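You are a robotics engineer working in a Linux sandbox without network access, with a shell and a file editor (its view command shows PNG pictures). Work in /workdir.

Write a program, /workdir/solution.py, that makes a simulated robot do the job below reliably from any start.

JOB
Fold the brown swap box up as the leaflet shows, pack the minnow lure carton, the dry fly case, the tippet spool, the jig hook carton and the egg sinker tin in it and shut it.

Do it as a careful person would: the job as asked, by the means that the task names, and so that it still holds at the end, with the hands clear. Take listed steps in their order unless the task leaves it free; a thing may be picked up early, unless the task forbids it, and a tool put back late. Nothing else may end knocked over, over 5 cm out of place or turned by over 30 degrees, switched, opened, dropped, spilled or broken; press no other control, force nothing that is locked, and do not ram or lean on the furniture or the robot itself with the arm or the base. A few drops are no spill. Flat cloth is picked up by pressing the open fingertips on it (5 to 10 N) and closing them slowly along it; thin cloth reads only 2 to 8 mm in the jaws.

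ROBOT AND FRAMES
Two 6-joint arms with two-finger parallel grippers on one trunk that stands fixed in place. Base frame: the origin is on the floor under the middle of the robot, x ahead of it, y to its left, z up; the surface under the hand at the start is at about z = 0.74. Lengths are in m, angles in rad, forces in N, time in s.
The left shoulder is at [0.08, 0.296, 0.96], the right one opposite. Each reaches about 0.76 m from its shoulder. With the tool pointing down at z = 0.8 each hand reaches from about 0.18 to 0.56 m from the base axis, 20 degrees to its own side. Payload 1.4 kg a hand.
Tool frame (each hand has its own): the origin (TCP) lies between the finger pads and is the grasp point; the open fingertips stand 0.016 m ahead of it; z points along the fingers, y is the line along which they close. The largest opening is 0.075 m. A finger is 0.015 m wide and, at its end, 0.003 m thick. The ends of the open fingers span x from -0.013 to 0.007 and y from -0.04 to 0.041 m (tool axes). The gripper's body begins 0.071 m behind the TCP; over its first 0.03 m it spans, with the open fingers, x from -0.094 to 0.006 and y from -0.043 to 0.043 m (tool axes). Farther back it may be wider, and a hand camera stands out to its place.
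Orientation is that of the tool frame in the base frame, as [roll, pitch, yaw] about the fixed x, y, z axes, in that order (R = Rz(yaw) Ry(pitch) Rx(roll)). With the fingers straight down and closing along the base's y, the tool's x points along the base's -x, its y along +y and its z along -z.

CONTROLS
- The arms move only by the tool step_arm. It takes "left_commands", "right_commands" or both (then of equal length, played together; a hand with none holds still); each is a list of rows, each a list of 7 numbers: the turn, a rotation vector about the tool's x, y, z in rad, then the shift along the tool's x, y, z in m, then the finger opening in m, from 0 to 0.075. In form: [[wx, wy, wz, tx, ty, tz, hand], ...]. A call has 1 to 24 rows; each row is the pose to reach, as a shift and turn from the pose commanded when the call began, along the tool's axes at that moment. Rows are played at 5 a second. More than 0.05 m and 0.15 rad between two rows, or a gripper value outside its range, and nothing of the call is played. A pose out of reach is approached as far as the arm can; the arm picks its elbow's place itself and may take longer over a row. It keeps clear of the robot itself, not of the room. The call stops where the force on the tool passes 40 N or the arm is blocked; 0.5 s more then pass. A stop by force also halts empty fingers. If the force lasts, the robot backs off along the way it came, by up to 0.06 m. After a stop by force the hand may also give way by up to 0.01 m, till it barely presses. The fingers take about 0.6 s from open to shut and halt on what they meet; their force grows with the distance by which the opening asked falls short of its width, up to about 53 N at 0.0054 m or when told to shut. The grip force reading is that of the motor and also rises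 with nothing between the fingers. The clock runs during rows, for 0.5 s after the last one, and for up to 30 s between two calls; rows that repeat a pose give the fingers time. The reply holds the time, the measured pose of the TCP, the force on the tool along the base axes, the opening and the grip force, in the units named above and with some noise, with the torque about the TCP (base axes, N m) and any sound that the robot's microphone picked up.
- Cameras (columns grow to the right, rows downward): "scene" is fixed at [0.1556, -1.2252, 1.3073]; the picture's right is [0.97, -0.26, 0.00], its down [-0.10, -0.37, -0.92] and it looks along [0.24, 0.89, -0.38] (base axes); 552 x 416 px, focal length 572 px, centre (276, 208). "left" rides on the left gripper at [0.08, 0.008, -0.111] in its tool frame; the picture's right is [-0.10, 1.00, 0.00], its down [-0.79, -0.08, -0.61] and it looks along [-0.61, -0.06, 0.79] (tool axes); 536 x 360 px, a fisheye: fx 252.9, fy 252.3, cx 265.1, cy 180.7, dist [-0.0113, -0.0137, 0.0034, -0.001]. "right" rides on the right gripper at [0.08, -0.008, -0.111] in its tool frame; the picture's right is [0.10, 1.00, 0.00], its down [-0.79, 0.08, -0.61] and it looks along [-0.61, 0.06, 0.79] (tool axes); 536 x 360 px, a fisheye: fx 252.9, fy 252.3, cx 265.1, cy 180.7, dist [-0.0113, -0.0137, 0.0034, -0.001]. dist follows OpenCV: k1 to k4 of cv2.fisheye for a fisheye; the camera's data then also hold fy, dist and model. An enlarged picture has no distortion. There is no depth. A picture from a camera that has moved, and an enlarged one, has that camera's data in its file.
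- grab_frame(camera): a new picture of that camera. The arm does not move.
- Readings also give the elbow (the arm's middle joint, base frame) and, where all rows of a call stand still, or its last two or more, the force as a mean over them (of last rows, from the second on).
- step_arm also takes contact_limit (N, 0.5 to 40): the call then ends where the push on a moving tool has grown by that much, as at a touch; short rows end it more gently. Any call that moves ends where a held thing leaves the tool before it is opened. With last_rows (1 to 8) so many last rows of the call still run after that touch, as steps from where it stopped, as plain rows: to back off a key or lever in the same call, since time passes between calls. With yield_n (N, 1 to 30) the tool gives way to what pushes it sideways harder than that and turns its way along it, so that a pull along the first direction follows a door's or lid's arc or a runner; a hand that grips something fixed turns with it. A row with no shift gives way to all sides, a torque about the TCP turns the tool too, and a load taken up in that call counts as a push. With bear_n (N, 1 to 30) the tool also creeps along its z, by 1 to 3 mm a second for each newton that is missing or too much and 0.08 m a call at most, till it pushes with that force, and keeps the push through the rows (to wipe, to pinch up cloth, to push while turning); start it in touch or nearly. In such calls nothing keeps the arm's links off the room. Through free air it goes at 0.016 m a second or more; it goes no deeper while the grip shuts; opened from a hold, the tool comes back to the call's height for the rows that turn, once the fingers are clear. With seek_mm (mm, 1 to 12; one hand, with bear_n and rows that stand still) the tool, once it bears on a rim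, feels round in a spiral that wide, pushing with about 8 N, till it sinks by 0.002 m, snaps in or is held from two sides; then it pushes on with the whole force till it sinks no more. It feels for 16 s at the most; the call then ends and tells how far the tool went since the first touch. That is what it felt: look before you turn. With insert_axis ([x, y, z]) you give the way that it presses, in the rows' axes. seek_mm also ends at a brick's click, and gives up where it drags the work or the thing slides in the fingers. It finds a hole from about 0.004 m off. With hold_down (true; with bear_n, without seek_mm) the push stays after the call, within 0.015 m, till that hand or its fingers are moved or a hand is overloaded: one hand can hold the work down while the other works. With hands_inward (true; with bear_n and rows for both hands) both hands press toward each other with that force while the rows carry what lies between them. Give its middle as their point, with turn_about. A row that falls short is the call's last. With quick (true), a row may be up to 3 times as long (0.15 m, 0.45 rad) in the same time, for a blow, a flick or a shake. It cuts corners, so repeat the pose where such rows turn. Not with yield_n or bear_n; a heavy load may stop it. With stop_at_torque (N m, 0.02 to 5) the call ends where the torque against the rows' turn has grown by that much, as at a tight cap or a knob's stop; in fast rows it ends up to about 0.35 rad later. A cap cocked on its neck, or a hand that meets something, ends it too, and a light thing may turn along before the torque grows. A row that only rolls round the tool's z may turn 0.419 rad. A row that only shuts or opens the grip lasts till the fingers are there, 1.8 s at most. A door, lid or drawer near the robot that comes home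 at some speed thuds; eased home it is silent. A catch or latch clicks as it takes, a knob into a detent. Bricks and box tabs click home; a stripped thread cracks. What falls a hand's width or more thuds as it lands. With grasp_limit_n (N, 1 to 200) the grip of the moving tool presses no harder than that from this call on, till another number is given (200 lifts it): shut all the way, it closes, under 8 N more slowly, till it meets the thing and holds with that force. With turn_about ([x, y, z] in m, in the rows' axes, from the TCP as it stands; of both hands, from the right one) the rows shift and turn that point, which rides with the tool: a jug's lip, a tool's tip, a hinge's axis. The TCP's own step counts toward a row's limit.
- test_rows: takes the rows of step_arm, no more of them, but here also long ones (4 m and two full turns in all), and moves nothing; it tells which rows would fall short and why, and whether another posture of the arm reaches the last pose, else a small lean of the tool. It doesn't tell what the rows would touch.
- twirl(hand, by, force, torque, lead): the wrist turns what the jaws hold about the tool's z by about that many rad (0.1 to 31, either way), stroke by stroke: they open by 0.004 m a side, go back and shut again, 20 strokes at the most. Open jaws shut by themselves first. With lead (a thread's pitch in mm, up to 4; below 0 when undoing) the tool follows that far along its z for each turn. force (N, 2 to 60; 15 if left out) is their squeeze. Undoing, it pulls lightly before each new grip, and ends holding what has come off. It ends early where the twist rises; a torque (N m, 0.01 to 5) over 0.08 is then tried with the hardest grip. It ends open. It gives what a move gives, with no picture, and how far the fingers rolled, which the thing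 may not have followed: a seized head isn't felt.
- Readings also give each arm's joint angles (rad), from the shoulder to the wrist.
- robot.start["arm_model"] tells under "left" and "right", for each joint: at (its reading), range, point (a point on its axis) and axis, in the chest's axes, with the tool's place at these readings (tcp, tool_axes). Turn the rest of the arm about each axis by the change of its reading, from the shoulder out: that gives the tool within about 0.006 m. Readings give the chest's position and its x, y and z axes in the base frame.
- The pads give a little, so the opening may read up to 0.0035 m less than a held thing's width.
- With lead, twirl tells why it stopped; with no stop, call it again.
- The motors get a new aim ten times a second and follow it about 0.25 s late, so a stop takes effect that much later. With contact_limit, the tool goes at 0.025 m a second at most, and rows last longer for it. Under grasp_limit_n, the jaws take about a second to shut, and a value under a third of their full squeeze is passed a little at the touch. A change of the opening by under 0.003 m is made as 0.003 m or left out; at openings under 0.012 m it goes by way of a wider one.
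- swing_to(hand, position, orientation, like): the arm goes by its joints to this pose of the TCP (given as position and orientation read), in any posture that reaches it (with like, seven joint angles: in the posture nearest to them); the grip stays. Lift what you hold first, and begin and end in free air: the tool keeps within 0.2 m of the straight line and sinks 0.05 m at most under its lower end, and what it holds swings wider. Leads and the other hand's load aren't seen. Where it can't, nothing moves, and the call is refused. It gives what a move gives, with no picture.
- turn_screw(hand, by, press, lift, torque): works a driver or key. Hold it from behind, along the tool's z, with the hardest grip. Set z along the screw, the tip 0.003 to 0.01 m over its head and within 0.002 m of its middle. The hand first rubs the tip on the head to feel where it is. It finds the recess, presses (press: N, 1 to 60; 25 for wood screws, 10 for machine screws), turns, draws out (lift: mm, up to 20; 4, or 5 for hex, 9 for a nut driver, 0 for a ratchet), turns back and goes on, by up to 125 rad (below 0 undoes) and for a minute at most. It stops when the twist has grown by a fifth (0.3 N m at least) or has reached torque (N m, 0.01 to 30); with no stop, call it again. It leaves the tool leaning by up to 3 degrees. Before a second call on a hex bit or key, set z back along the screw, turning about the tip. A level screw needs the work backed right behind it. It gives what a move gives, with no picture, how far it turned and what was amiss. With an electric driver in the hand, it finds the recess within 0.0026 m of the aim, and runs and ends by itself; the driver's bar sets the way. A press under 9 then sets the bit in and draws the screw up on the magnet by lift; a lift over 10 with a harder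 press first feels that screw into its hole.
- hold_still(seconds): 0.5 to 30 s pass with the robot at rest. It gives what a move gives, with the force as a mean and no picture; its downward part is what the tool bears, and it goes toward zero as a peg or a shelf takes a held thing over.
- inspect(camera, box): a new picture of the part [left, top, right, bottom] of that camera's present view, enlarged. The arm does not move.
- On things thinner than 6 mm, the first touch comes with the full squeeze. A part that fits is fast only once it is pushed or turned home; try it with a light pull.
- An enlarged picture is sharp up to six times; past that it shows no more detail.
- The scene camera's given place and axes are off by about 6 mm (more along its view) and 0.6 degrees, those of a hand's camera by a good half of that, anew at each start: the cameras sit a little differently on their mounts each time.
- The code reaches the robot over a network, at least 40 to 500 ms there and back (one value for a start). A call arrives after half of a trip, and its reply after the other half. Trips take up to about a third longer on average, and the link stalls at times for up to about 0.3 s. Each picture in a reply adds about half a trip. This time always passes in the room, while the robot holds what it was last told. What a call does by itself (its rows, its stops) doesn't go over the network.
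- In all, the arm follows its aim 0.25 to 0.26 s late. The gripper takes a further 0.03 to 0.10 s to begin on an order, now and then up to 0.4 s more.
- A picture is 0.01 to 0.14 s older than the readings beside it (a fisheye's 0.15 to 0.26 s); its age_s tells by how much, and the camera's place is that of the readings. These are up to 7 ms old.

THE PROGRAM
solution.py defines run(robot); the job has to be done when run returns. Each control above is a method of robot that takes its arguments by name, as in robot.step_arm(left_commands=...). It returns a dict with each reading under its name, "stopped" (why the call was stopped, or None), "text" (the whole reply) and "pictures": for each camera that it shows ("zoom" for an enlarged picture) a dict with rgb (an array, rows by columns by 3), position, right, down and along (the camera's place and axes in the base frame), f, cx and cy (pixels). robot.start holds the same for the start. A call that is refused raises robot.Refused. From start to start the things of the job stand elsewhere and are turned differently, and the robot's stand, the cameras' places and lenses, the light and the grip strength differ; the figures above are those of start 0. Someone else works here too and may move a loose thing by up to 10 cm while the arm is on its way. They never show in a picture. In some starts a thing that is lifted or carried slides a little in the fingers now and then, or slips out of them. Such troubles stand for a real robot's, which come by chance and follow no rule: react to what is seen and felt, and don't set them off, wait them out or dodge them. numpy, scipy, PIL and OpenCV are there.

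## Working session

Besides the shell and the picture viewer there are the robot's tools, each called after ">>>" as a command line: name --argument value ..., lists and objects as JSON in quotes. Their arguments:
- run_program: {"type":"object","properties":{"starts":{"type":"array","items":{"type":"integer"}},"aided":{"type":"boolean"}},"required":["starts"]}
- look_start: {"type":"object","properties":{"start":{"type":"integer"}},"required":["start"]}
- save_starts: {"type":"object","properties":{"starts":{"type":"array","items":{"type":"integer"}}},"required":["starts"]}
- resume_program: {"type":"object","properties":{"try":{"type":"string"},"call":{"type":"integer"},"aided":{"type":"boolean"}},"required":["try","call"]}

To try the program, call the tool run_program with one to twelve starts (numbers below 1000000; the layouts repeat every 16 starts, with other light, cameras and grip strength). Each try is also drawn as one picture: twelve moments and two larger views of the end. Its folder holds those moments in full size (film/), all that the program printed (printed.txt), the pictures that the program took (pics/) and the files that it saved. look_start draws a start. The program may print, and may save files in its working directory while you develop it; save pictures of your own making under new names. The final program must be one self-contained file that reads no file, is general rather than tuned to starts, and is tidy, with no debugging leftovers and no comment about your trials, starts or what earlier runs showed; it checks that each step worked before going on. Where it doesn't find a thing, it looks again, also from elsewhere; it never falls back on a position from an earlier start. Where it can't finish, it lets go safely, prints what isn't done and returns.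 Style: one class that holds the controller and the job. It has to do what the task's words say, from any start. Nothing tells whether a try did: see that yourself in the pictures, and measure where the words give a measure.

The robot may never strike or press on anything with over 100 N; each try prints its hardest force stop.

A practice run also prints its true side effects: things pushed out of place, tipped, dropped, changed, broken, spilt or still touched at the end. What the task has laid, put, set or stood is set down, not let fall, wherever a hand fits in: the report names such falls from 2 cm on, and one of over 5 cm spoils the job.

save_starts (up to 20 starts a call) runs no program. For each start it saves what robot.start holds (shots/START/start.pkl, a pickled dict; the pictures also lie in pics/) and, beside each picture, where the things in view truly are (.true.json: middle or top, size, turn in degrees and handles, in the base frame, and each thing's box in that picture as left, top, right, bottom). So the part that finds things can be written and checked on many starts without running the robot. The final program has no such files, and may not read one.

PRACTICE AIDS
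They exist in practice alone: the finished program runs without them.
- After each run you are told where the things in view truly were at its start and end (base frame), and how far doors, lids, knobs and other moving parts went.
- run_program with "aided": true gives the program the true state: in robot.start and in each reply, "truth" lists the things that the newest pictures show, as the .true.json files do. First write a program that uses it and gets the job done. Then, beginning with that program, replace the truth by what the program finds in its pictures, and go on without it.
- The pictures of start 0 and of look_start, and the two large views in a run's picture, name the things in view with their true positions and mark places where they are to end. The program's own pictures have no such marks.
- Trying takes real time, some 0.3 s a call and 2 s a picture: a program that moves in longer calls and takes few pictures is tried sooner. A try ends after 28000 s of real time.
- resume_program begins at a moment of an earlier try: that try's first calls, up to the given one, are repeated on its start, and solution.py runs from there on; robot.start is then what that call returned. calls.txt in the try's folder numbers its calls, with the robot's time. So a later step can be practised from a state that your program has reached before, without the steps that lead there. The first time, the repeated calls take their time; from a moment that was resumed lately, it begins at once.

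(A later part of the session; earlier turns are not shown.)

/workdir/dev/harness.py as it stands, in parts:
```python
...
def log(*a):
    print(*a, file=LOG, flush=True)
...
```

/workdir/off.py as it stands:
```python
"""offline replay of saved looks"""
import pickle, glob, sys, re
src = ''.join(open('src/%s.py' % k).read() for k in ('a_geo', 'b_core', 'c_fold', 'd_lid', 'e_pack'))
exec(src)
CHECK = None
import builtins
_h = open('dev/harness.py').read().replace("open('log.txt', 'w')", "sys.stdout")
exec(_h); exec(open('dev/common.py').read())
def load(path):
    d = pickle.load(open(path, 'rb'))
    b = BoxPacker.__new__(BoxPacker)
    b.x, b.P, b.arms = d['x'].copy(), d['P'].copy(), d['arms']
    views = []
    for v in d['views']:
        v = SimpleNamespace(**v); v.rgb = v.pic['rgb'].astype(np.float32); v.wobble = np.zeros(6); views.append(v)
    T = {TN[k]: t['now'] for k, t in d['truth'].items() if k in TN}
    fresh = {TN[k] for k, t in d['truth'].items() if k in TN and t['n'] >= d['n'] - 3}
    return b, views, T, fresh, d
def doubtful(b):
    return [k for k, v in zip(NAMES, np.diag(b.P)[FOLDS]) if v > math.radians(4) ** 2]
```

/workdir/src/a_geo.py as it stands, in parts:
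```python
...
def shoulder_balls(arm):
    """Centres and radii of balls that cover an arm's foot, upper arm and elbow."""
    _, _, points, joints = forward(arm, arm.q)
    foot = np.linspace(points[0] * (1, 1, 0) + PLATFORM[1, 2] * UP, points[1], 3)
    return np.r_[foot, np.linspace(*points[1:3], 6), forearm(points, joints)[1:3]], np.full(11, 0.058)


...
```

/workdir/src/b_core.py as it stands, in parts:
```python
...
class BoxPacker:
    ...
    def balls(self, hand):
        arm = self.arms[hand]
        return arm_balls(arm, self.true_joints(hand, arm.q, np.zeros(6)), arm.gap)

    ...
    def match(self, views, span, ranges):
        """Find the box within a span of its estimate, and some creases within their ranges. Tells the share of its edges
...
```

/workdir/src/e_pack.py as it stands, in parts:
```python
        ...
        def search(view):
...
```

```bash
cd /workdir && python3 rc.py 063 69 158 167 | cut -c1-200; echo; python3 rc.py 063 70 138 147| cut -c1-200; echo;  python3 rc.py 063 71 85 94| cut -c1-200; echo; python3 rc.py 063 73 70 78| cut -c1-200; python3 rc.py 063 73 150 158| cut -c1-200
```

```text
158 tip [ 508.4 -199.9   10.9] cmd- [5. 0. 8.] z [-0.06  0.   -1.  ] yz -3.4 dq [ -2. -15.  -9.   3.  -2.  -6.] F [-0.2  0.8 -1.8] ff [0. 0. 0.] gap 0.0749
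159 tip [ 508.1 -200.5   10.5] cmd- [8. 1. 8.] z [-0.06 -0.   -1.  ] yz -3.4 dq [  3. -15.  -9.  -9.   5.  -4.] F [ 2.5  0.4 -2.4] ff [0. 0. 0.] gap 0.0749
160 tip [ 509.4 -197.8    4.1] cmd- [ -6.   2. -13.] z [-0.05  0.   -1.  ] yz -2.9 dq [  5.  25.  10. -13.  -1.   2.] F [ 1.7 -2.   4.8] ff [ 0.  0. -1.] gap 0.0749
161 tip [ 507.7 -199.2   -4.4] cmd- [-34. -21. -75.] z [-0.05 -0.01 -1.  ] yz -2.9 dq [  3. 143.  59. -90.  98.   4.] F [-2.3 -1.3 27.1] ff [  0.   0. -27.] gap 0.0744
162 tip [ 508.1 -199.3   -1.7] cmd- [-32. -20. -65.] z [-0.04 -0.01 -1.  ] yz -2.2 dq [  4. 115.  65. -77.  97.   7.] F [ 4.2 -0.5 22.3] ff [  0.   0. -27.] gap 0.0682
163 tip [ 495.7 -199.7    6.8] cmd- [-100.  -29.  -64.] z [ 0.3   0.   -0.96] yz 17.2 dq [  6. 110.  79. 165.  93. -20.] F [ 6.4 -0.6 21.4] ff [  0.   0. -27.] gap 0.0605
164 tip [ 500.1 -201.9    4.4] cmd- [-104.  -26.  -62.] z [ 0.32 -0.02 -0.95] yz 18.5 dq [  2. 105.  71. 197.  63. -32.] F [ 3.5 -0.1 17.3] ff [  0.   0. -27.] gap 0.0396
165 tip [ 508.4 -201.6    6.4] cmd- [-1.  1. -3.] z [-0.01 -0.   -1.  ] yz -0.4 dq [ -1.  14. -11.   6.  -9.  -8.] F [-6.7 -0.3 -1. ] ff [0. 0. 0.] gap 0.0749
166 tip [ 508.3 -197.1   58.6] cmd- [ 3.  3. 10.] z [-0.01 -0.   -1.  ] yz -0.5 dq [  3. -21.  -5.   5.  -7.  -4.] F [ 1.3 -0.3 -2.4] ff [0. 0. 0.] gap 0.0749

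138 tip [ 522.3 -202.1    9.4] cmd- [6. 4. 9.] z [-0.05  0.   -1.  ] yz -2.7 dq [  5. -21.   1. -10.  -4.  -3.] F [-0.8 -0.1 -2.1] ff [0. 0. 0.] gap 0.0749
139 tip [ 522.6 -202.7    9. ] cmd- [4. 2. 8.] z [-0.04 -0.   -1.  ] yz -2.5 dq [  5. -21.   3.  -3.   5.   8.] F [11.1  0.8 -2.9] ff [0. 0. 0.] gap 0.0749
140 tip [ 522.2 -202.6    0.9] cmd- [ -6.  -5. -13.] z [-0.04 -0.   -1.  ] yz -2.5 dq [ -6.  20.  15. -10.   9.   7.] F [2.3 0.7 5.7] ff [ 0.  0. -1.] gap 0.0749
141 tip [ 522.  -203.5   -4.6] cmd- [-33. -26. -82.] z [-0.04 -0.01 -1.  ] yz -2.5 dq [  -6.  145.   71. -108.  105.   13.] F [-3.2 -0.6 27.1] ff [  0.   0. -27.] gap 0.0745
142 tip [ 517.9 -203.3   -3.8] cmd- [-27. -26. -71.] z [-0.04 -0.   -1.  ] yz -2.4 dq [ -5. 124.  61. -93. 108.  12.] F [ 2.8  0.5 24.5] ff [  0.   0. -27.] gap 0.0651
143 tip [ 509.1 -204.9    5.4] cmd- [-102.  -26.  -69.] z [ 0.3  -0.   -0.95] yz 17.5 dq [  8. 115.  84. 149.  82. -22.] F [ 4.4 -1.7 21.7] ff [  0.   0. -27.] gap 0.0601
144 tip [ 509.1 -204.9    5.4] cmd- [-102.  -26.  -69.] z [ 0.3  -0.   -0.95] yz 17.5 dq [  8. 115.  84. 149.  82. -22.] F [ 3.4 -1.3 22.1] ff [  0.   0. -27.] gap 0.0601
145 tip [ 518.6 -204.5    3.4] cmd- [-0. -0. -2.] z [-0.01  0.   -1.  ] yz -0.5 dq [-2. 10. -9.  5. -3. -5.] F [-9.6 -1.   0.3] ff [0. 0. 0.] gap 0.0749
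146 tip [ 519.9 -199.3   55.3] cmd- [ 3. -1. 11.] z [-0.01 -0.   -1.  ] yz -0.4 dq [  1. -26.   3.   3.   8.   6.] F [ 1.4 -0.6 -2.8] ff [0. 0. 0.] gap 0.0749

86 tip [ 462.8 -298.5    7.8] cmd- [-0.  1. -3.] z [-0.05 -0.   -1.  ] yz -3.0 dq [  4.  16. -14.  11.   5.   8.] F [-4.3  0.3  1.6] ff [0. 0. 0.] gap 0.0745
87 tip [ 462.7 -298.5    0.9] cmd- [ -5.  -0. -10.] z [-0.05 -0.   -1.  ] yz -2.9 dq [ -4.  24.   8. -13.  -6.   7.] F [-3.8  0.2  4.9] ff [ 0.  0. -1.] gap 0.0743
88 tip [ 463.3 -300.9   -2.3] cmd- [-20. -17. -64.] z [-0.05 -0.   -1.  ] yz -2.6 dq [  -1.  131.   52. -140.   97.   17.] F [-5.9  0.8 28.1] ff [  0.   0. -27.] gap 0.0736
89 tip [ 461.3 -300.4   -2. ] cmd- [-16. -18. -53.] z [-0.05 -0.   -1.  ] yz -2.6 dq [  -2.   98.   60. -135.   98.   16.] F [ 0.9  0.  23.1] ff [  0.   0. -27.] gap 0.0652
90 tip [ 453.7 -300.2    7.8] cmd- [-90. -10. -53.] z [ 0.31 -0.02 -0.95] yz 17.9 dq [ -7.  95.  74. 118.  99. -41.] F [ 4.1  2.1 23.3] ff [  0.   0. -27.] gap 0.0572
91 tip [ 459.5 -301.9    5.5] cmd- [-95.  -8. -51.] z [ 0.34 -0.03 -0.94] yz 19.7 dq [ -7.  86.  62. 172.  94. -39.] F [ 2.6  0.6 17.4] ff [  0.   0. -27.] gap 0.0394
92 tip [ 464.3 -297.3    4.6] cmd- [-2. -0. -4.] z [ 0.    0.01 -1.  ] yz 0.1 dq [  6.  15. -10.   9.  16.  -1.] F [-3.8  0.7  0.4] ff [0. 0. 0.] gap 0.0751
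93 tip [ 466.  -297.    56.3] cmd- [ 1. -1.  8.] z [-0.    0.01 -1.  ] yz -0.1 dq [  4. -26.   5.   3.  14. -12.] F [-0.9  0.6 -2.7] ff [0. 0. 0.] gap 0.0751

70 tip [ 464.1 -303.5    6.6] cmd- [ 9. -6.  6.] z [-0.06  0.   -1.  ] yz -3.6 dq [ -7. -12. -11.  -8.   9.   4.] F [-1.5  1.3 -2.4] ff [0. 0. 0.] gap 0.0747
71 tip [ 465.7 -304.5    6.8] cmd- [ 7. -5.  6.] z [-0.06 -0.   -1.  ] yz -3.3 dq [ -8. -12. -12.  -4.   7.  -7.] F [-6.   1.8 -0.8] ff [0. 0. 0.] gap 0.0747
72 tip [ 465.4 -303.6    1.3] cmd- [ -6.   3. -11.] z [-0.06  0.   -1.  ] yz -3.4 dq [  4.  22.  13. -18.  -4.  -7.] F [ 2.  -2.   6.1] ff [ 0.  0. -1.] gap 0.0747
73 tip [ 465.  -305.6   -2.4] cmd- [-20.  -8. -63.] z [-0.05 -0.   -1.  ] yz -2.9 dq [   6.  133.   49. -134.   69.   11.] F [-3.4 -1.5 28.7] ff [  0.   0. -27.] gap 0.0738
74 tip [ 465.5 -305.6   -1.4] cmd- [-19.  -9. -54.] z [-0.04 -0.   -1.  ] yz -2.5 dq [   6.  104.   59. -125.   70.   12.] F [ 3.2 -1.7 24.7] ff [  0.   0. -27.] gap 0.0635
75 tip [ 452.1 -304.9    4. ] cmd- [-70.  -6. -48.] z [ 0.22 -0.01 -0.98] yz 12.5 dq [ -3.  96.  67.  58.  80. -20.] F [-0.4 -0.3 21.3] ff [  0.   0. -27.] gap 0.0431
76 tip [ 451.3 -303.7    3.5] cmd- [-70.  -7. -48.] z [ 0.21 -0.01 -0.98] yz 12.4 dq [ -5.  96.  65.  58.  80. -20.] F [ 1.1 -0.5 22. ] ff [  0.   0. -27.] gap 0.0431
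77 tip [ 464.9 -302.8    2.9] cmd- [-1. -1. -3.] z [ 0.    0.01 -1.  ] yz 0.1 dq [  6.  11. -12.  13.  20.   7.] F [-5.3 -0.2  1.1] ff [0. 0. 0.] gap 0.0744
78 tip [ 464.3 -304.6   54.4] cmd- [ 4. -4.  9.] z [-0.  0. -1.] yz -0.2 dq [ -3. -18. -11.  11.  10.   2.] F [-3.9  2.  -2.3] ff [0. 0. 0.] gap 0.0744
150 tip [ 456.6 -304.5    6.8] cmd- [6. 1. 8.] z [-0.05  0.01 -1.  ] yz -3.1 dq [  0. -14. -12.   7. -11.   5.] F [ 1.   0.6 -1.8] ff [0. 0. 0.] gap 0.075
151 tip [ 456.6 -305.2    7. ] cmd- [ 6. -2.  8.] z [-0.05  0.   -1.  ] yz -3.1 dq [  0. -15. -12.   6.   6.   3.] F [ 0.1 -0.1 -1.7] ff [0. 0. 0.] gap 0.075
152 tip [ 457.5 -305.2    1.6] cmd- [ -7.  -3. -12.] z [-0.04  0.   -1.  ] yz -2.5 dq [-4. 30.  2. -4. 12. -7.] F [-1.3  1.2  7. ] ff [ 0.  0. -1.] gap 0.075
153 tip [ 457.3 -306.7   -2. ] cmd- [-23. -15. -62.] z [-0.04 -0.   -1.  ] yz -2.3 dq [  -2.  133.   47. -124.   89.   13.] F [-6.1  0.5 29.8] ff [  0.   0. -27.] gap 0.0744
154 tip [ 455.6 -307.7   -1.2] cmd- [-20. -15. -51.] z [-0.04 -0.   -1.  ] yz -2.1 dq [  -1.  100.   56. -117.   89.   14.] F [ 3.3 -1.5 24.3] ff [  0.   0. -27.] gap 0.0657
155 tip [ 452.1 -307.6    4.9] cmd- [-90.  -3. -47.] z [ 0.3  -0.02 -0.95] yz 17.4 dq [ -5.  85.  66. 146.  73. -30.] F [ 5.6  0.4 15.4] ff [  0.   0. -27.] gap 0.0394
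156 tip [ 452.6 -307.7    5.1] cmd- [-90.  -3. -47.] z [ 0.3  -0.02 -0.95] yz 17.5 dq [ -5.  85.  66. 148.  73. -30.] F [ 3.2 -0.7 18.7] ff [  0.   0. -27.] gap 0.0394
157 tip [ 457.2 -304.4    4.4] cmd- [-0. -0. -4.] z [ 0.  0. -1.] yz 0.3 dq [  4.  21. -19.  14.  11.   1.] F [-6.  -1.   1.5] ff [0. 0. 0.] gap 0.075
158 tip [ 456.9 -307.6   56.8] cmd- [ 4. -3.  7.] z [-0.  0. -1.] yz -0.0 dq [ -0. -14. -12.   7.   9.  -5.] F [-0.4  1.7 -3.2] ff [0. 0. 0.] gap 0.075
```

```bash
cd /workdir && cat > t49.py <<'EOF'
import glob, re, sys
for d in sorted(glob.glob('runs/05[6-8]_*') + glob.glob('runs/06[2-9]_*')):
    L = open(d + '/log.txt').read().split('\n')
    at = None
    for i, l in enumerate(L):
        n = re.search(r'look .* at (\S+) (\S+) (\S+)', l)
        if n: at = n.groups()
        m = re.match(r'# (\d+) twisted right.*tip \[(.*?)\] miss (\[.*?\] \[.*?\])', l)
        if m and (float(m[2].split()[0]) < -50 if sys.argv[1] == 'N' else float(m[2].split()[0]) > 50):
            t = [x for x in (re.search(r'wing%s (\S+/\S+)' % sys.argv[1], k) for k in L[i+1:i+6]) if x]
            print(at[1], at[0], at[2], d[5:], re.sub(' +', ' ', m[3]), t[0][1] if t else '')
EOF
python3 t49.py N | sort -n; echo; python3 t49.py F | sort -n | grep 063
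```

```text
-235 404 -50 063_start78 [-0.5 0.1 -0.9] [ 0.3 -0. 1.3] 87/88
-234 409 -50 062_start62 [-1.6 1.1 -0.3] [ 0. -0.4 2. ] 
-231 403 -50 058_start46 [ 0. -0.5 -0.5] [ 0.4 -0.3 1.3] 
-231 405 -49 057_start30 [-0.3 1.2 -0.9] [-0. -0.3 2.1] 
-192 410 -69 057_start9 [ 0.3 -0.3 0.2] [-0.3 -0.7 1.6] 
-183 409 -50 062_start49 [-3.2 0. -1.6] [0.1 0.1 1.4] 
-181 395 -49 063_start73 [-1.3 0.3 0.1] [-0. -0.4 2.3] 88/88
-181 396 -50 057_start39 [-2.2 1.5 -0.6] [ 0.4 -0.2 1.4] 
-181 405 -50 056_start12 [-1.6 0.2 -0.4] [ 0.1 -0.1 1.3] 
-181 406 -50 058_start44 [-0.7 1. -0.4] [ 0.4 -0.7 2.1] 
-180 410 -50 057_start17 [-1.2 0.7 -1. ] [ 0.2 -0.3 1.1] 
-179 397 -49 058_start55 [-2.5 0. -0.4] [ 0.3 -0.2 1.3] 
-179 405 -59 063_start71 [-0.7 0.5 -0. ] [-0.2 -0.7 1.7] 63/88
-178 396 -49 062_start57 [-1. -0.8 -0.3] [ 0.2 -0.1 1.3] 
-178 408 -50 062_start56 [-1.5 0.4 -0.4] [-0. -0.5 1.1] 
-176 396 -50 057_start25 [-0.7 0.9 -0.7] [ 0.3 -0.3 1.2] 
-176 402 -59 058_start41 [-0.8 1.5 -0.1] [ 0.2 -0.4 1.9] 
-176 409 -50 063_start60 [-1.2 1. -0.3] [ 0.3 -0.3 1.2] 85/88
-174 410 -50 063_start65 [-0.6 -1.4 -1.2] [ 0.1 -0.2 1. ] 90/88
-174 411 -50 056_start1 [-0.8 -1. -1.5] [-0.1 -0.1 1.3] 
-171 411 -49 058_start24 [-4.3 -2. -2.5] [-1.2 0.5 1. ] 
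-171 413 -70 063_start57 [-4.2 0.6 -1.5] [-1.9 -0.6 5.6] 84/84
-168 406 -69 056_start9 [1.2 1.3 1. ] [ 0.3 -1.3 2. ] 
-149 386 -50 056_start10 [ 1.2 -0.3 0.3] [ 0.4 -1.2 1.8] 
-142 408 -49 058_start43 [0.2 0.7 0.6] [-0.2 -0.8 2. ] 
-140 398 -60 057_start26 [-0.2 0. 0. ] [ 0.1 -0.9 1.9] 
-140 410 -49 063_start59 [-0.1 -0.2 -0.5] [-0.1 -0.8 1.9] 86/88
-135 400 -69 058_start42 [-2.7 1.3 -1.9] [-1.4 -0.8 5.4] 
-134 409 -49 056_start11 [-1. -0.2 -0.3] [-0.2 -0.6 2. ] 
-130 409 -49 056_start3 [-0.6 0.2 -0.8] [-0.1 -1. 2. ] 
-130 410 -49 062_start51 [-3.9 -0.8 -0.5] [-0.6 0.1 1.5] 
-129 418 -69 062_start58 [-2.6 -0.3 -1.3] [-1.1 -1.1 4.6] 
-128 409 -49 058_start35 [ 0.9 -0. 0.4] [-0. -1. 1.5] 
-111 408 -50 062_start48 [0.2 0.4 0.3] [-0.2 -0.6 2. ] 
-109 411 -49 056_start4 [-2.2 0.3 -0.5] [ 0.2 -0.1 1.8] 
-108 407 -49 062_start53 [-4.6 0.1 -0.5] [-0.6 -0.4 3.1] 
-108 409 -49 057_start21 [-6.6 -0.9 -0.3] [-1. -0.6 3.4] 
-107 410 -50 058_start32 [-0.2 -0.8 -0.5] [-0.3 -0.8 2.4] 
-106 413 -49 058_start36 [-1.4 0.8 -0.7] [ 0.2 -0.3 2.2] 
-105 407 -49 063_start69 [-5.3 -0.5 -0.8] [-0.5 -0.3 2.9] 89/87
-105 408 -49 062_start52 [-0.1 0.3 -0.4] [-0.1 -0.8 1.9] 
-104 412 -50 058_start45 [-1.1 1.2 -1.1] [ 0.1 -0.8 2.4] 
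-103 410 -49 056_start6 [-0.7 0.1 -1.4] [ 0.1 -0.8 2. ] 
-103 412 -48 056_start5 [-4.2 -0.4 -0.2] [-0.8 -0.4 2.8] 
-102 408 -50 058_start38 [-0.8 -0.2 -1.1] [-0.2 -0.5 2.2] 
-101 411 -50 056_start13 [-2.2 -0.5 -1.3] [-0. -0.7 2.3] 
-100 430 -51 063_start70 [-3. -1. -0.9] [-0.2 -0.5 1.6] 90/88
-100 432 -50 063_start54 [-1. -0.3 -0.3] [ 0.2 -0.4 1.6] 44/88
-99 407 -50 062_start54 [ 0.8 -0.7 0. ] [ 0. -0. -0.2] 89/56
-98 434 -40 062_start61 [ 0.2 -1.2 -1.2] [-0.2 -0.3 1. ] 
-93 400 -50 063_start66 [-4.8 0.5 -1.5] [-0.6 -0.7 5.6] 84/84
-88 402 -49 062_start50 [-1.7 1.2 0.2] [-0. -0.7 2.1] 
-88 402 -50 057_start18 [-2.2 -0.5 -0.8] [-0.4 -0.7 2. ] 
-86 404 -51 063_start63 [-7.6 0.7 -1.9] [-0.7 -0.4 6.2] 84/84
-85 407 -50 057_start47 [-1.7 -0.1 -0.8] [-0.2 -0.6 1.9] 

-236 387 -60 063_start78 [-1.3 -0.2 -0.8] [ 0.8 -0.1 -2.2] 88/88
-184 396 -50 063_start73 [ 0.1 -1. -0.7] [ 0.1 0. -1.2] 89/88
-183 397 -51 063_start71 [-3.4 -3.1 -1.4] [ 0.1 0.7 -2.7] 87/88
-182 396 -50 063_start57 [ 0.6 -0.9 -1.3] [ 0.8 0.3 -2.1] 89/88
-181 408 -50 063_start65 [-0.3 -0.6 0.3] [ 0.4 -0. -1.6] 87/88
-180 411 -50 063_start60 [-1.1 -0.8 -0.1] [ 0.5 0. -1.5] 89/88
-142 415 -50 063_start59 [-1.3 2.3 -1. ] [ 0.9 0.1 -1.4] 85/88
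-107 406 -50 063_start54 [-1.2 0.6 -0.2] [ 0.5 -0.3 -1.3] 89/89
-107 407 -50 063_start69 [-1.1 -2.5 -0.2] [ 0.5 0. -1.4] 88/89
-106 410 -50 063_start70 [ 0. -1.1 0.7] [ 0.6 -0.3 -0.8] 89/89
-94 401 -51 063_start66 [ 0.3 -2.6 -1.3] [ 0.6 -0.1 -1.9] 88/88
-86 408 -50 063_start63 [-0.4 -1.1 -0.6] [ 0.6 -0.2 -1.6] 88/88
```

```bash
cd /workdir && sed -n '/^def forearm/,/^def camera_mount/p' src/a_geo.py | head -70; cat > t50.py <<'EOF'
from off import *
np.set_printoptions(suppress=True, linewidth=200)
for d in sorted(glob.glob('runs/05[78]_*') + glob.glob('runs/06[2-9]_*')):
    L = open(d + '/log.txt').read().split('\n')
    recs = None
    for i, l in enumerate(L):
        n = re.search(r'look .* at (\S+) (\S+) (\S+)', l)
        if n: at = n.groups()
        m = re.match(r'# (\d+) twisted right.*tip \[(.*?)\] miss \[(.*?)\] \[(.*?)\]', l)
        if m and float(m[2].split()[0]) < -50:
            k = int(m[1])
            recs = recs or pickle.load(open(d + '/recs.pkl', 'rb'))
            ms = [f for f in sorted(glob.glob(d + '/m_*.pkl')) if int(f.split('/')[-1].split('_')[1]) > k]
            if not ms: continue
            b = load(ms[0])[0]
            lag = {}
            for r in recs:
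                if len(r) > 5 and r[5] == k:
                    arm = b.arms[r[0]]; arm.q_sent, arm.q, arm.gap = r[1], r[2], r[6]; lag[r[0]] = ((r[1] - r[2]) * 1e3).round()
            A, a = b.balls('right'); B, c = map(np.concatenate, zip(b.balls('left'), shoulder_balls(b.arms['left'])))
            D = np.linalg.norm(A[:, None] - B, axis=2) - a[:, None] - c
            i, j = np.unravel_index(D.argmin(), D.shape)
            arm = b.arms['right']
            print(m[4].split()[2], d[5:], *at, 'gap %.0f' % (D.min() * 1e3), i, j, 'lag', lag['right'], 'room', np.minimum(arm.q - arm.low, arm.high - arm.q).round(2)[3:])
EOF
python3 t50.py | sort -n | cut -c1-170
```

```text
def forearm(points, joints):
    """Points along the forearm, which is set off from the elbow's axis."""
    link = points[3] - points[2]
    return np.linspace(points[2] + 0.057 * link - 0.231 * np.cross(joints[2], link), points[3], 7)


def arm_balls(arm, q, gap):
    """Centres and radii of balls that cover the gripper, the wrist and the forearm."""
    p, R, points, joints = forward(arm, q)
    half = gap / 2
    hand = [(x, s * (half + y), z, r) for s in (1, -1) for x, y, z, r in (
        (0, .002, .012, .006), (-.008, .003, -.004, .013), (-.002, .007, -.03, .011), (-.028, .007, -.03, .016),
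        (-.008, .011, -.052, .016), (-.04, .011, -.052, .016), (-.07, .011, -.058, .016))]
    hand += [(x, y, -.083, .023) for x in (-.075, -.044, -.01) for y in (-.028, 0, .028)]
    hand += [(-.044, 0, z, .036) for z in (-.125, -.16, -.195)] + [(.01, 0, -.125, .02), (.05, 0, -.13, .02), (.09, 0, -.125, .03)]
    hand = np.array(hand)
    links = [*forearm(points, joints), (points[3] + points[4]) / 2, *points[4:]]
    links.append(points[4] + 0.032 * np.sign((points[4] - points[3]) @ joints[4]) * joints[4])
    return np.r_[p + hand[:, :3] @ R.T, links], np.r_[hand[:, 3], [0.042] * len(links)]


def shoulder_balls(arm):
    """Centres and radii of balls that cover an arm's foot, upper arm and elbow."""
    _, _, points, joints = forward(arm, arm.q)
    foot = np.linspace(points[0] * (1, 1, 0) + PLATFORM[1, 2] * UP, points[1], 3)
    return np.r_[foot, np.linspace(*points[1:3], 6), forearm(points, joints)[1:3]], np.full(11, 0.058)


def camera_mount(hand):
-0.2 062_start54 407 -99 -50 gap 11 39 50 lag [2. 0. 0. 0. 0. 0.] room [0.58 1.36 1.83]
1. 058_start24 411 -171 -49 gap 127 16 39 lag [-15. -14.   4. -18. -27.  16.] room [0.59 1.18 1.69]
1. 062_start61 434 -98 -40 gap 158 16 39 lag [ -7.   9.  12. -10. -14.  25.] room [0.68 1.07 1.73]
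1. 063_start65 410 -174 -50 gap 126 16 39 lag [ -3. -16.   9. -14. -10.  26.] room [0.57 1.16 1.59]
1.1 057_start17 410 -180 -50 gap 119 16 39 lag [ -9. -14.   5.  -6.  -7.  23.] room [0.56 1.17 1.58]
1.1 062_start56 408 -178 -50 gap 114 16 39 lag [-12.  -9.   7.  -9. -10.  20.] room [0.55 1.21 1.64]
1.2 057_start25 396 -176 -50 gap 105 16 39 lag [-10. -16.   7.  -5.  -7.  24.] room [0.5  1.2  1.59]
1.2 063_start60 409 -176 -50 gap 112 16 39 lag [-10. -11.   6.  -7.  -4.  22.] room [0.53 1.12 1.67]
1.3 058_start46 403 -231 -50 gap 99 16 39 lag [ -4.   8.   9. -13.  -4.  33.] room [0.37 1.19 1.89]
1.3 058_start55 397 -179 -49 gap 115 16 37 lag [ -7. -13.   6. -14.  -3.  29.] room [0.5  1.13 1.71]
1.3 062_start57 396 -178 -49 gap 112 16 39 lag [ -5. -14.  11. -15.  -7.  31.] room [0.5  1.19 1.65]
1.3 063_start78 404 -235 -50 gap 101 16 39 lag [ -8.   3.   9. -12.  -5.  29.] room [0.38 1.19 1.91]
1.4 057_start39 396 -181 -50 gap 107 16 39 lag [-13.  -8.   4. -10.  -4.  23.] room [0.48 1.15 1.67]
1.4 062_start49 409 -183 -50 gap 131 16 39 lag [ -8. -14.   2.  -8.  -8.  27.] room [0.56 1.15 1.64]
1.5 058_start35 409 -128 -49 gap 129 16 39 lag [ -9. -10.  11.  -4. -12.  30.] room [0.73 1.25 1.39]
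1.5 062_start51 410 -130 -49 gap 127 16 39 lag [-17. -11.   6. -25. -17.  25.] room [0.69 1.25 1.4 ]
1.6 057_start9 410 -192 -69 gap 135 39 35 lag [ -9. -11.  11.  -7. -11.  37.] room [0.77 1.36 1.01]
1.6 063_start54 432 -100 -50 gap 128 39 35 lag [ -4. -13.   9. -15.  -0.  36.] room [0.8  1.28 1.24]
1.6 063_start70 430 -100 -51 gap 121 39 35 lag [-11.  -5.   1. -11.  -9.  35.] room [0.77 1.3  1.21]
1.7 063_start71 405 -179 -59 gap 133 16 36 lag [-14. -10.   9.  -7.  -9.  32.] room [0.68 1.25 1.32]
1.9 057_start26 398 -140 -60 gap 121 39 34 lag [-6. -5.  5. -4. -6. 38.] room [0.79 1.27 1.1 ]
1.9 057_start47 407 -85 -50 gap 120 39 34 lag [-13. -12.   6.  -7. -10.  35.] room [0.79 1.3  1.23]
1.9 058_start41 402 -176 -59 gap 132 16 36 lag [-12. -12.  10.  -7.  -3.  34.] room [0.68 1.3  1.26]
1.9 062_start52 408 -105 -49 gap 119 39 35 lag [-11. -10.   8.  -4. -10.  33.] room [0.71 1.26 1.32]
1.9 063_start59 410 -140 -49 gap 120 16 36 lag [-11. -10.   8.  -6.  -9.  36.] room [0.67 1.2  1.38]
2. 057_start18 402 -88 -50 gap 114 39 35 lag [-15.  -9.   4.  -7. -16.  35.] room [0.72 1.3  1.15]
2. 058_start43 408 -142 -49 gap 113 16 36 lag [-15. -11.   9.  -9. -11.  32.] room [0.64 1.22 1.36]
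2. 062_start48 408 -111 -50 gap 119 39 35 lag [-12. -14.  16. -10. -10.  38.] room [0.71 1.27 1.22]
2. 062_start62 409 -234 -50 gap 104 16 39 lag [-15. -10.   8. -13.  -6.  36.] room [0.48 1.25 1.81]
2.1 057_start30 405 -231 -49 gap 102 16 39 lag [-17. -15.   8.  -6.  -8.  33.] room [0.48 1.25 1.8 ]
2.1 058_start44 406 -181 -50 gap 119 16 39 lag [-12.  -9.   4.  -8.   1.  41.] room [0.62 1.21 1.59]
2.1 062_start50 402 -88 -49 gap 117 39 35 lag [-16. -10.   6.  -6. -10.  32.] room [0.73 1.29 1.16]
2.2 058_start36 413 -106 -49 gap 106 39 35 lag [-11. -15.  13. -11.  -4.  41.] room [0.67 1.26 1.32]
2.2 058_start38 408 -102 -50 gap 115 39 35 lag [-11. -15.   8.  -8.  -8.  43.] room [0.75 1.31 1.2 ]
2.3 063_start73 395 -181 -49 gap 114 16 39 lag [-12. -12.  12. -15.  -8.  41.] room [0.57 1.29 1.52]
2.4 058_start32 410 -107 -50 gap 121 39 35 lag [ -8. -13.  12.  -9. -11.  46.] room [0.72 1.26 1.23]
2.4 058_start45 412 -104 -50 gap 131 39 35 lag [-13. -14.   4.  -3.  -6.  42.] room [0.78 1.29 1.25]
2.9 063_start69 407 -105 -49 gap 114 39 35 lag [-22.  -8.   5. -19. -13.  42.] room [0.76 1.29 1.22]
3.1 062_start53 407 -108 -49 gap 129 39 35 lag [-23. -12.   9. -19. -15.  44.] room [0.81 1.27 1.26]
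3.4 057_start21 409 -108 -49 gap 137 39 35 lag [-27.  -5.   8. -29. -19.  48.] room [0.82 1.26 1.27]
4.6 062_start58 418 -129 -69 gap 101 39 32 lag [-13. -10.   2.   2.  -9.  85.] room [0.89 1.42 0.71]
5.4 058_start42 400 -135 -69 gap 112 39 33 lag [-19. -18.   9.  -2.  -9.  92.] room [0.83 1.42 0.7 ]
5.6 063_start57 413 -171 -70 gap 146 39 33 lag [-18. -15.  13.  12.  -1. 100.] room [0.89 1.36 0.79]
5.6 063_start66 400 -93 -50 gap 105 39 34 lag [-21. -11.   4.  -8.  -0.  90.] room [0.75 1.46 1.09]
6.2 063_start63 404 -86 -51 gap 107 39 33 lag [-23. -15.   5. -13.   3.  97.] room [0.79 1.48 1.12]
```

```bash
cd /workdir && cat dryall.sh dry.py | head -120; cat exp/f2.py
```

```text
#!/bin/sh
for i in ${@:-0 1 2 3 4 5 6 7 8 9 10 11 12 13 14 15}; do echo $i; done | OMP_NUM_THREADS=1 OPENBLAS_NUM_THREADS=1 xargs -P2 -I{} sh -c 'r=$(python3 dry.py {} 2>&1 | tail -1); echo "{}: $r"'
"""dry run of solution.py on ideal kinematics: dry.py [start]"""
import sys,os,pickle,numpy as np,runpy
from scipy.spatial.transform import Rotation
D='/tmp/dry'+(sys.argv[1] if len(sys.argv)>1 else ''); os.makedirs(D,exist_ok=True); os.system('rm -f %s/*'%D); os.chdir(D)
M=runpy.run_path('/workdir/solution.py')
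start=pickle.load(open('/workdir/shots/%s/start.pkl'%(sys.argv[1] if len(sys.argv)>1 else 15),'rb'))
class Fake:
    Refused=RuntimeError
    def __init__(s): s.start=start; s.t=0
    def bind(s,b):
        s.b=b; s.cmd={h:a.sent for h,a in b.arms.items()}; s.q={h:a.q.copy() for h,a in b.arms.items()}; s.g={h:a.gap for h,a in b.arms.items()}
    def reply(s):
        r=dict(text='',stopped=None,time_s=round(s.t,1))
        for h in s.cmd:
            r[h+'_position']=s.cmd[h][0]; r[h+'_orientation']=Rotation.from_matrix(s.cmd[h][1]).as_euler('xyz'); r[h+'_joint angles']=np.insert(s.q[h],2,0)
            r[h+'_finger_gap']=s.g[h]; r[h+'_ft_force']=[0,0,0]; r[h+'_wrist_torque']=[0,0,0]; r[h+'_grip_force']=0
        return r
    def step_arm(s,**k):
        for h in s.cmd:
            rows=k.get(h+'_commands')
            if not rows: continue
            p0,R0=s.cmd[h]; last=np.zeros(6); s.t+=.2*len(rows)+.7
            for r in rows:
                r=np.array(r); assert np.linalg.norm(r[3:6]-last[3:])<=.05 and np.linalg.norm(M['unrot'](M['rot'](r[:3])@M['rot'](last[:3]).T))<=.15,('row too long',r,last); last=r[:6]
                s.cmd[h]=(p0+R0@r[3:6],R0@M['rot'](r[:3])); s.q[h],_=M['inverse'](s.b.arms[h],*s.cmd[h]); s.g[h]=r[6]
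        return s.reply()
    def hold_still(s,**k): return s.reply()
    def grab_frame(s,camera): return dict(text='',pictures={camera:start['pictures'][camera]})
    def inspect(s,camera,box): return dict(text='',pictures={'zoom':start['pictures'][camera]})
f=Fake(); b=M['Dev'](f); f.bind(b); b.dry=True
G=M['main'].__globals__; Dev=M['Dev']
def look(*hands,**creases):
    for k,(lo,a,hi) in creases.items(): b.expect(k,a,1)
import json
TG={t['name']:np.array([*t['centre'][:2],t['yaw']%180-90]) for c in ('scene','left','right') for t in json.load(open('/workdir/shots/%s/pics/000_%s.true.json'%(sys.argv[1],c)))['things'] if t['name'] in G['GOODS']}
def locate(*names):
    for n in names: b.goods[n]=np.array([*b.world(b.laid[n])[:2],np.degrees(b.x[5])]) if n in b.laid else TG[n].copy()
    return True
b.locate=locate
b.persist=lambda step:step()
b.miss=lambda h:np.zeros(3); b.look=look; b.settle=lambda *a,**k:None; b.mark=lambda n:None; b.probe=lambda *a:None; b.trace=lambda *a:None
b.fit=lambda *a:None if hasattr(b,'found') else Dev.fit(b,*a)
def fb(v,l=.5,p=None,panels=None): return np.array([100,100]) if hasattr(b,'found') else Dev.fit_box(b,v,l)
b.fit_box=fb; b.fit=lambda *a: None if hasattr(b,'found') else Dev.fit(b,*a)
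def find(): Dev.find(b); b.found=1; G['log']('home',b.home.round(3))
b.find=find
def lock(R): Dev.lock_front(b,R); b.clicked=True
b.lock_front=lock
note=b.note; held=set()
def note2(r):
    for h,a in b.arms.items():
        if a.wrench.any(): a.q=a.q_aim.copy()
        import inspect
        fn=[f.function for f in inspect.stack()]
        if a.gap==0 and (('grip' in fn or 'twist' in fn) and 'swing' not in fn and abs(b.tool(h)[0][2]-.98)>.02 or h in held): a.gap=.0022 if h=='right' else .009; held.add(h)
        elif a.gap>0: held.discard(h)
        if a.gap==0 and h=='left' and 'transfer' in fn and 'swing' not in fn: a.gap=.04
        if 'pinch' in fn and h=='right' and a.wrench.any() and a.grip<.047: a.gap=a.grip+.024
b.note=note2
ff=b.first_fit
def ff2(hand,paths):
    paths=list(paths)
    if len(paths)>40:
        r=ff(hand,paths); i=[i for i,P in enumerate(paths) if P is r][0]
        if i>1: G['log']('   pick',r[0].p.round(2),i,r[0].R[:,2].round(2),'sway %.0f'%np.degrees(r[0].R[2,1]),r[0].gap)
        return r
    paths=list(paths); room=b.surroundings(hand,True); out=[]
    import inspect
    for P in paths[:12]:
        try: rows=b.line(hand,P)
        except Exception as e: out.append('X'); continue
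        re=[r.reach for r in rows]; ro=[room(r.q,r.grip,r.give) for r in rows]; i=int(np.argmin(re)); r=rows[i]; a=b.arms[hand]
        lim=np.minimum(r.q+r.give-a.low,a.high-r.q-r.give); j=int(lim.argmin()) if lim.min()<r.reach+.01 else 'L'
        k=int(np.argmin(ro)); balls,radii=G['arm_balls'](a,rows[k].q,rows[k].grip); o,sz=b.balls(G['OTHER'][hand])
        d=dict(plat=np.linalg.norm(balls-np.clip(balls,*G['PLATFORM']),axis=1)-radii,easel=(b.home+(.197,0,0)-balls)@G['EASEL']-radii,arm=(np.linalg.norm(balls[:,None]-o,axis=2)-sz).min(1)-radii)
        w=min(d,key=lambda k:d[k].min()); w=w+str(int(d[w].argmin())) if d[w].min()<ro[k]+.006 else 'tab'
        out.append('r%.2f(j%s@%d) %.0f(%s@%d)'%(re[i],j,i,ro[k]*1e3,w,k))
    fn=[f.function for f in inspect.stack()[1:4]]; b.remark=lambda *a:got.append(a); got=[]
    try: r=ff(hand,paths); got=[(0,0,[i for i,P in enumerate(paths) if P is r][0],got[0][2])]; del b.remark
    except G['Failed']:
        r=[P for P,o in zip(paths,out) if o!='X']; got=[(0,0,-1,-1)]
        if not r: G['log']('!!',hand,fn,'all out of reach'); raise
        r=r[0]
    key=(hand,fn[1],len(paths),round(b.x[5],1),np.round(r[2].p if len(r)>2 else r[0].p,1).tobytes())
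    if key not in seen and (len(sys.argv)>2 or got[0][3]<0): G['log']('!!' if got[0][2]<0 else '  ',hand,fn[1],b.x[:2].round(2),'->',got[0][2:],' | '.join(out))
    seen.add(key); return r
seen=set()
b.first_fit=ff2
try: M['main'](b); print('dry ok',b.robot.n,'calls',round(f.t),'s')
except Exception as e:
    import traceback; print('FAIL',e,[(t.name,t.lineno) for t in traceback.extract_tb(e.__traceback__)][2:])
SNAPS = ()
def main(b):
    steps(b)
```

```bash
cd /workdir && cat src/e_pack.py
```

```text
    # ------------------------------------------------------------------ finding the goods

    def beside_box(self, view):
        """Which pixels of a picture neither the fingers nor the box's walls and lid take up."""
        hidden, (eye, axes, _) = view.hidden.copy(), self.camera(view)
        for panel, R, t in list(zip(PANELS.values(), *self.placed_panels()))[1:]:
            outline = np.linspace(panel.outline, np.roll(panel.outline, -1, 0), 8, axis=1).reshape(-1, 2) @ R.T[:2] + t
            outline[:, 2] = np.maximum(outline[:, 2], TABLE + 0.015)
            cv2.fillPoly(hidden, [project(view.pic, (outline - eye) @ axes).astype(np.int32)], 1)
        return hidden == 0

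    def foot(self, places):
        """The middle of a thing's underside at some places (x, y, yaw), in the box or on the board."""
        points = places * (1, 1, 0) + TABLE * UP
        return points + np.where((np.abs(self.local(points)[..., :2]) < (0.105, 0.085)).all(-1, keepdims=True), CARD, BOARD) * UP

    def resemblance(self, view, image, thing, places, band):
        """How well a thing would explain a picture at each of some places, by its outline, its colour and its label;
        and how much of its top would be in sight."""
        def seen(points):
            return sample(image, project(view.pic, (points - eye) @ axes))

        def mean(values, *samples):
            shown = np.min(samples, 0)[..., 3]
            return (values * shown).sum(1) / (0.3 + 0.7 * shown).sum(1)

        eye, axes, _ = self.camera(view)
        turns = Rotation.from_euler("z", places[:, 2:], degrees=True).as_matrix().transpose(0, 2, 1)
        middle = self.foot(places)[:, None]
        rim, normals = thing.rim @ turns, thing.normals @ turns
        far = (((eye - middle - rim) * normals).sum(2) < 0)[..., None]
        top = far | thing.pale_side
        edge, across = middle + rim + top * thing.height * UP, band * (normals + (far - 0.5) * UP)
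        inner, outer, beyond = seen(edge - across), seen(edge + across), seen(edge + 0.008 * normals)
        weights = np.where(far, (1, 0.8, 0, 0), np.where(top, (1, 0, 0, 0), (1, 0.5, 0, 0)))
        outline = mean((inner * weights).max(2) - (outer * weights).max(2), inner, outer)
        colour = np.minimum(mean(inner[..., 0], inner) / 0.3, 1) - 2 * mean(beyond[..., 0] * (far == top)[..., 0], beyond)
        on, *beside = np.split(seen(middle + thing.label @ turns), 3, axis=1)
        border = np.minimum(*beside)
        label = mean(np.clip(2 * (border[..., 2] - np.abs(on[..., 2])) / (np.abs(border[..., 2]) + 0.15), -1, 1), on, border)
        white = np.minimum(mean(on[..., 1], on) / 0.2, 1)
        if not thing.labelled:
            label = white = np.clip(3 * mean(on[..., 0], on) - 1.7, 0, 1)
        score = 0.5 * outline + 0.2 * colour + (0.15 * label + 0.15 * white) * np.clip(2 * colour, 0, 1)
        return score * (0.6 + 0.4 * white), border[..., 3].mean(1)

    def spot(self, view, thing, hint):
        """How well a picture shows a thing, how much of it, and at which place (x, y, yaw); one where it is expected
        counts for more."""
        def best(place, shift, turn, band):
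            shifts, turns = np.linspace(-shift, shift, 13), [0] if thing.round else np.linspace(-turn, turn, 13)
            places = place + np.stack(np.meshgrid(shifts, shifts, turns), -1).reshape(-1, 3)
            scores, shares = self.resemblance(view, image, thing, places, band)
            return scores.max(), shares[scores.argmax()], places[scores.argmax()]

        def refined(place, bonus=0.0):
            score, share, place = best(best(place, 0.012, 15, 0.0025)[2], 0.004, 6, 0.0018)
            return score + bonus, share, place

        x0, y0, _ = self.home
        xs, ys = np.arange(x0 - 0.21, x0 + 0.27, 0.004), np.arange(y0 - 0.2, y0 + 0.56, 0.004)
        image = np.dstack([likeness(view.rgb, thing), self.beside_box(view)])
        top, seen = self.top_view(view, xs, ys, TABLE + 0.018)
        colour = likeness(top, thing)[..., 0] * seen
        blobs = cv2.GaussianBlur(colour, (0, 0), 4) - 1.5 * cv2.GaussianBlur(colour, (0, 0), 12)
        peaks = sorted(map(tuple, np.argwhere(blobs == ndimage.maximum_filter(blobs, 9))), key=lambda cell: -blobs[cell])
        rough = [best(vec(xs[i], ys[j], 0), 0.015 + thing.length / 3, 90, 0.004)[2] for i, j in peaks[:3] if blobs[i, j] > 0.008]
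        return max([refined(hint, 0.1), *map(refined, rough)], key=lambda one: one[0])

    def locate(self, *names):
        """Find goods afresh with the left hand's camera: from where it is, from above where they were or seem to be,
        then from other places. What was laid in the box and shows nowhere else is still there. Tells whether all were found."""
        def search(view):
            self.loosen(0.002, 1)
            agree, count = self.fit_box(view, 0.6)
            if count > 300 and agree < 0.42 * count:
                self.look("left")
            for name in list(hints):
                score, share, place, thing = *self.spot(view, GOODS[name], hints[name]), GOODS[name]
                for shape in upset(thing) if score < 0.55 else ():
                    other = self.spot(view, shape, hints[name])
                    if other[0] > max(0.85, score):
                        score, share, place, thing = *other, shape
                self.spotted(view, name, score * np.sign(share + score - 1.42 if score > 0.55 else 1), place, thing)
                close = view.camera == "left" and np.linalg.norm(place[:2] - self.tool("left")[0][:2]) < 0.17
                if close and score > max(0.55, 1.42 - share) and (agree > 0.6 * count or name not in self.laid or self.fits(thing, place)):
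                    self.goods[name], self.shapes[name] = place, thing
                    del hints[name]
                elif score > 0.4:
                    hints[name] = place

        def as_laid(names):
            return {name: vec(*self.world(self.laid[name])[:2], math.degrees(self.x[5])) for name in names if name in self.laid}

        hints = {name: self.goods.pop(name, vec(self.home[0], self.home[1] + 0.31, 0)) for name in names}
        hints.update(as_laid(names))
        search(self.shoot("left"))
        for turn, offset in ((-60, None), (0, None), (-60, (-0.1, 0.32)), (60, None), (0, (0.08, 0.3)), (-90, (0, 0.08)),
                             (90, (0, 0.42)), (-100, None), (0, (0.15, 0.15)), (0, (-0.12, 0.15)), (100, None)):
            if hints and self.oversee("left", vec(*(self.home[:2] + offset if offset else next(iter(hints.values()))[:2]), TABLE), 0.11, turn):
                search(self.shoot("left"))
                if hints and turn == 0:
                    search(self.zoom(self.home + (0, 0.25, 0), 0.3))
        self.goods.update(as_laid(hints))
        return all(name in self.goods for name in names)

    # ------------------------------------------------------------------ packing

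    def fits(self, thing, place):
        """Tells whether a thing at a place lies in the box, clear of where the lid, the wings and the flap come down."""
        x, y, _ = self.local(thing.rim @ rz(place[2]).T + self.foot(place)).T
        return np.abs(x).max() < 0.09 and -0.086 < y.min() and y.max() < 0.065 and thing.height < HEADROOM

    def packed(self, name):
        return name in self.goods and self.fits(self.shapes[name], self.goods[name])

    def clearance(self, name, points):
        """How far some points keep from the box's walls and from the other goods."""
        x, y, z = np.moveaxis(self.local(points), -1, 0)
        gaps = [np.maximum(np.abs(np.maximum(np.abs(x) - 0.104, np.abs(y) - 0.078)) - 0.005, z - 0.047)]
        gaps += [np.maximum(outside(self.shapes[other], place, points), z - BOARD - self.shapes[other].height)
                 for other, place in self.goods.items() if other != name]
        return np.min(gaps, axis=(0, -1))

    def free_slot(self, name):
        """A thing's place in the box, or the nearest at which it and the fingers have room."""
        thing, shifts = self.shapes[name], np.arange(-0.12, 0.121, 0.003)
        spots = (thing.slot + np.stack(np.meshgrid(shifts, shifts), -1).reshape(-1, 2)) @ np.eye(2, 3)
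        spots = spots[(np.abs(spots[:, 0]) + thing.width / 2 < 0.086) & (np.abs(spots[:, 1] + 0.006) + thing.length / 2 < 0.066)]
        shape = np.r_[thing.rim, thing.rim[::4] / 2, jaws(thing.width + 0.008) @ lean(-90, 25, -90).T]
        room = np.minimum(self.clearance(name, self.world(spots[:, None] + shape + CARD * UP)), 0.003)
        return spots[np.argmax(20 * room - np.linalg.norm(spots[:, :2] - thing.slot, axis=1))]

    def slot_paths(self, *spots):
        """Ways to come down on places in the box with a thing between the fingers."""
        for tilt, sway in ((20, 0), (28, 0), (34, 0), (34, 10), (34, 18)):
            R = self.facing(ry(-sway) @ lean(-90, tilt, -90))
            yield [pose(self.world((*spot[:2], z)), R, 0) for spot in spots for z in (CARRY, 0.032, 0.002)]

    def pick_paths(self, name):
        """Ways to take a thing across its width and carry it over the box, those with room for the fingers first."""
        thing, (x, y, yaw), options = self.shapes[name], self.goods[name], []
        over = self.first_fit("left", self.slot_paths(thing.slot))[0]
        tilt, ahead = math.degrees(math.asin(-over.R[2, 0])), math.degrees(self.x[5]) - 90
        sways = [0] if thing.round else vec(0, 0.5, -0.5, 1, -1) * min(22, math.degrees((thing.height - 0.011) / thing.width))
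        for heading in range(-180, 180, 10) if thing.round else (yaw - 90, yaw + 90):
            for slant, sway in itertools.product((tilt, tilt + 10, tilt - 10, 5, -5, -15, -20), sways):
                R = rz(heading + 90) @ ry(-sway) @ lean(-90, slant, -90)
                room, gap = max((min(self.clearance(name, (x, y, TABLE + BOARD) + jaws(gap) @ R.T), 0.003) + gap / 20, gap)
                                for gap in (min(OPEN, thing.width + 0.028), thing.width + 0.014))
                cost = abs(slant - tilt) + 3 * abs(sway) + 5 * (1 - cos(heading - ahead)) - 8000 * room
                options.append((cost, len(options), R, gap))
        for _, _, R, gap in sorted(options):
            down = [pose(vec(x, y, TABLE + z), R, gap) for z in (0.08, max(0.036, thing.height + 0.012), 0.004)]
            yield [*down, pose(vec(x, y, TABLE + CARRY), R, 0), pose((down[0].p + over.p) / 2, R @ rot(unrot(R.T @ over.R) / 2)), over]

    def push_aside(self, name, R):
        """Slide a crowded thing toward free room under the fingertips; tip one that stands too tall with a rising push."""
        def room(shift):
            rim = thing.rim @ rz(place[2]).T + self.foot(place) + shift
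            return min(self.clearance(name, rim), 0.025) - 0.05 * np.linalg.norm(top + shift - self.home - (0, 0.31, 0))

        thing, place = self.shapes[name], self.goods[name]
        gap, depth, force = (thing.width - 0.016, 0, 5) if thing.height < HEADROOM else (thing.width + 0.02, 0.028, 0)
        top = self.foot(place) + thing.height * UP
        shift = max((side * (0.03 + 0.75 * depth) * unit(R[:, 1] * (1, 1, 0)) for side in (1, -1)), key=room)
        self.reach("left", pose(top + 0.008 * UP, R, gap), step=0.012, within=0.002)
        self.move("left", *[pose(top + way - share * depth * UP, force=-force * UP) for way, share in ((0, 1), (0, 1), (shift, 0.2), (shift, 0.2))],
                  pose(), step=0.004)
        self.probe("left", "aside")
        self.move("left", pose(vec(*(top + shift)[:2], TABLE + 0.08)), pose(gap=OPEN), step=0.01)
        place[:2] += shift[:2]

    def take(self, name, above, touch, wary):
        """Look once more from just above a thing, come down around it and shut gently. Tells whether the fingers hold it."""
        thing, place = self.shapes[name], self.goods[name]
        self.reach("left", above, step=0.012, within=0.003)
        score, _, seen = self.spot(self.shoot("left"), thing, place)
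        self.spotted(None, name, score + 10, seen, thing)
        shift = (seen - place) * (1, 1, 0)
        sure = score > 0.5 and np.linalg.norm(shift) < 0.012
        if wary and not sure:
            return False
        self.reach("left", pose(above.p + sure * shift), within=0.0015)
        self.move("left", pose(touch.p + sure * shift), step=0.006)
        self.reach("left", pose(vec(*self.aimed("left")[0][:2], self.tool("left")[0][2] + 0.002)), within=0.0015)
        self.probe("left", "astride")
        if min(self.finger("left", side)[2] for side in (1, -1)) > TABLE + 0.019:
            return False
        shut = pose(self.aimed("left")[0] - (touch.gap - thing.width) / 2 * abs(touch.R[2, 1]) * UP, gap=0)
        return self.move("left", *[shut] * 10, grasp_limit_n=GENTLE) and self.arms["left"].gap > 0.015

    def transfer(self, name, wary):
        """Take a thing, carry it low, and set it down in the box; it counts as laid if it stayed between the fingers.
        While wary, do so only if the thing is plain to see and the fingers have ample room."""
        def look_again(hand):
            if not self.locate(name):
                raise Failed("the %s is not in sight" % name)

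        arm = self.arms["left"]
        if name not in self.goods:
            look_again("left")
        hover, above, touch, lifted, _, over = self.approach("left", lambda: self.pick_paths(name), look_again)
        if np.linalg.norm(self.tool("left")[0] - hover.p) > 0.02:
            self.swing("left", hover)
        thing, foot = self.shapes[name], self.foot(self.goods[name])
        crowded = foot[2] > TABLE + CARD + 0.001 and self.clearance(name, foot + jaws(thing.width + 0.02) @ touch.R.T) < 0.002
        self.laid.pop(name, None)
        if thing.height > HEADROOM or wary and crowded:
            self.push_aside(name, touch.R)
            return
        held = self.take(name, above, touch, wary)
        self.probe("left", "grasp")
        if held and self.move("left", lifted, over, step=0.015) and arm.gap > 0.015:
            self.look()
            slot = self.free_slot(name)
            over, above, down = self.first_fit("left", self.slot_paths(slot))
            if self.reach("left", over, above, step=0.012, within=0.0015) and self.move("left", down, down, step=0.005) and arm.gap > 0.015:
                self.laid[name] = slot
            self.probe("left", "laid")
        self.goods[name][:2] = self.tool("left")[0][:2]
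        self.set_down()

    def set_down(self):
        """Lower what the left hand holds, unless it is down, let it go and rise."""
        arm, (x, y, z) = self.arms["left"], self.aimed("left")[0]
        if arm.grip == 0 and arm.gap > 0.015 and z > TABLE + 0.01:
            self.move("left", pose(vec(x, y, TABLE + 0.008)), step=0.006)
        self.move("left", *[pose(gap=min(OPEN, arm.gap + 0.01))] * 3)
        self.move("left", pose(vec(x, y, TABLE + 0.08)), step=0.01, grasp_limit_n=200)

    def pack(self):
        def slots():
            return self.slot_paths(*(thing.slot for thing in GOODS.values()))

        self.stand_tray(dict(left=lambda: (a + b for a in slots() for b in self.flap_paths()), right=self.lid_paths), dict(left=slots))
        self.locate(*GOODS)
        tries = dict.fromkeys(GOODS, 0)
        while max(tries.values()) < 7:
            waiting = [name for name in GOODS if not self.packed(name) or name not in self.laid and tries[name] < 4]
            if waiting:
                name = min(waiting, key=tries.get)
                tries[name] += 1
                self.transfer(name, tries[name] < 3)
                self.locate(name)
            elif self.locate(*GOODS) and all(map(self.packed, GOODS)):
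                return
        raise Failed("the %s does not go in" % name)
```

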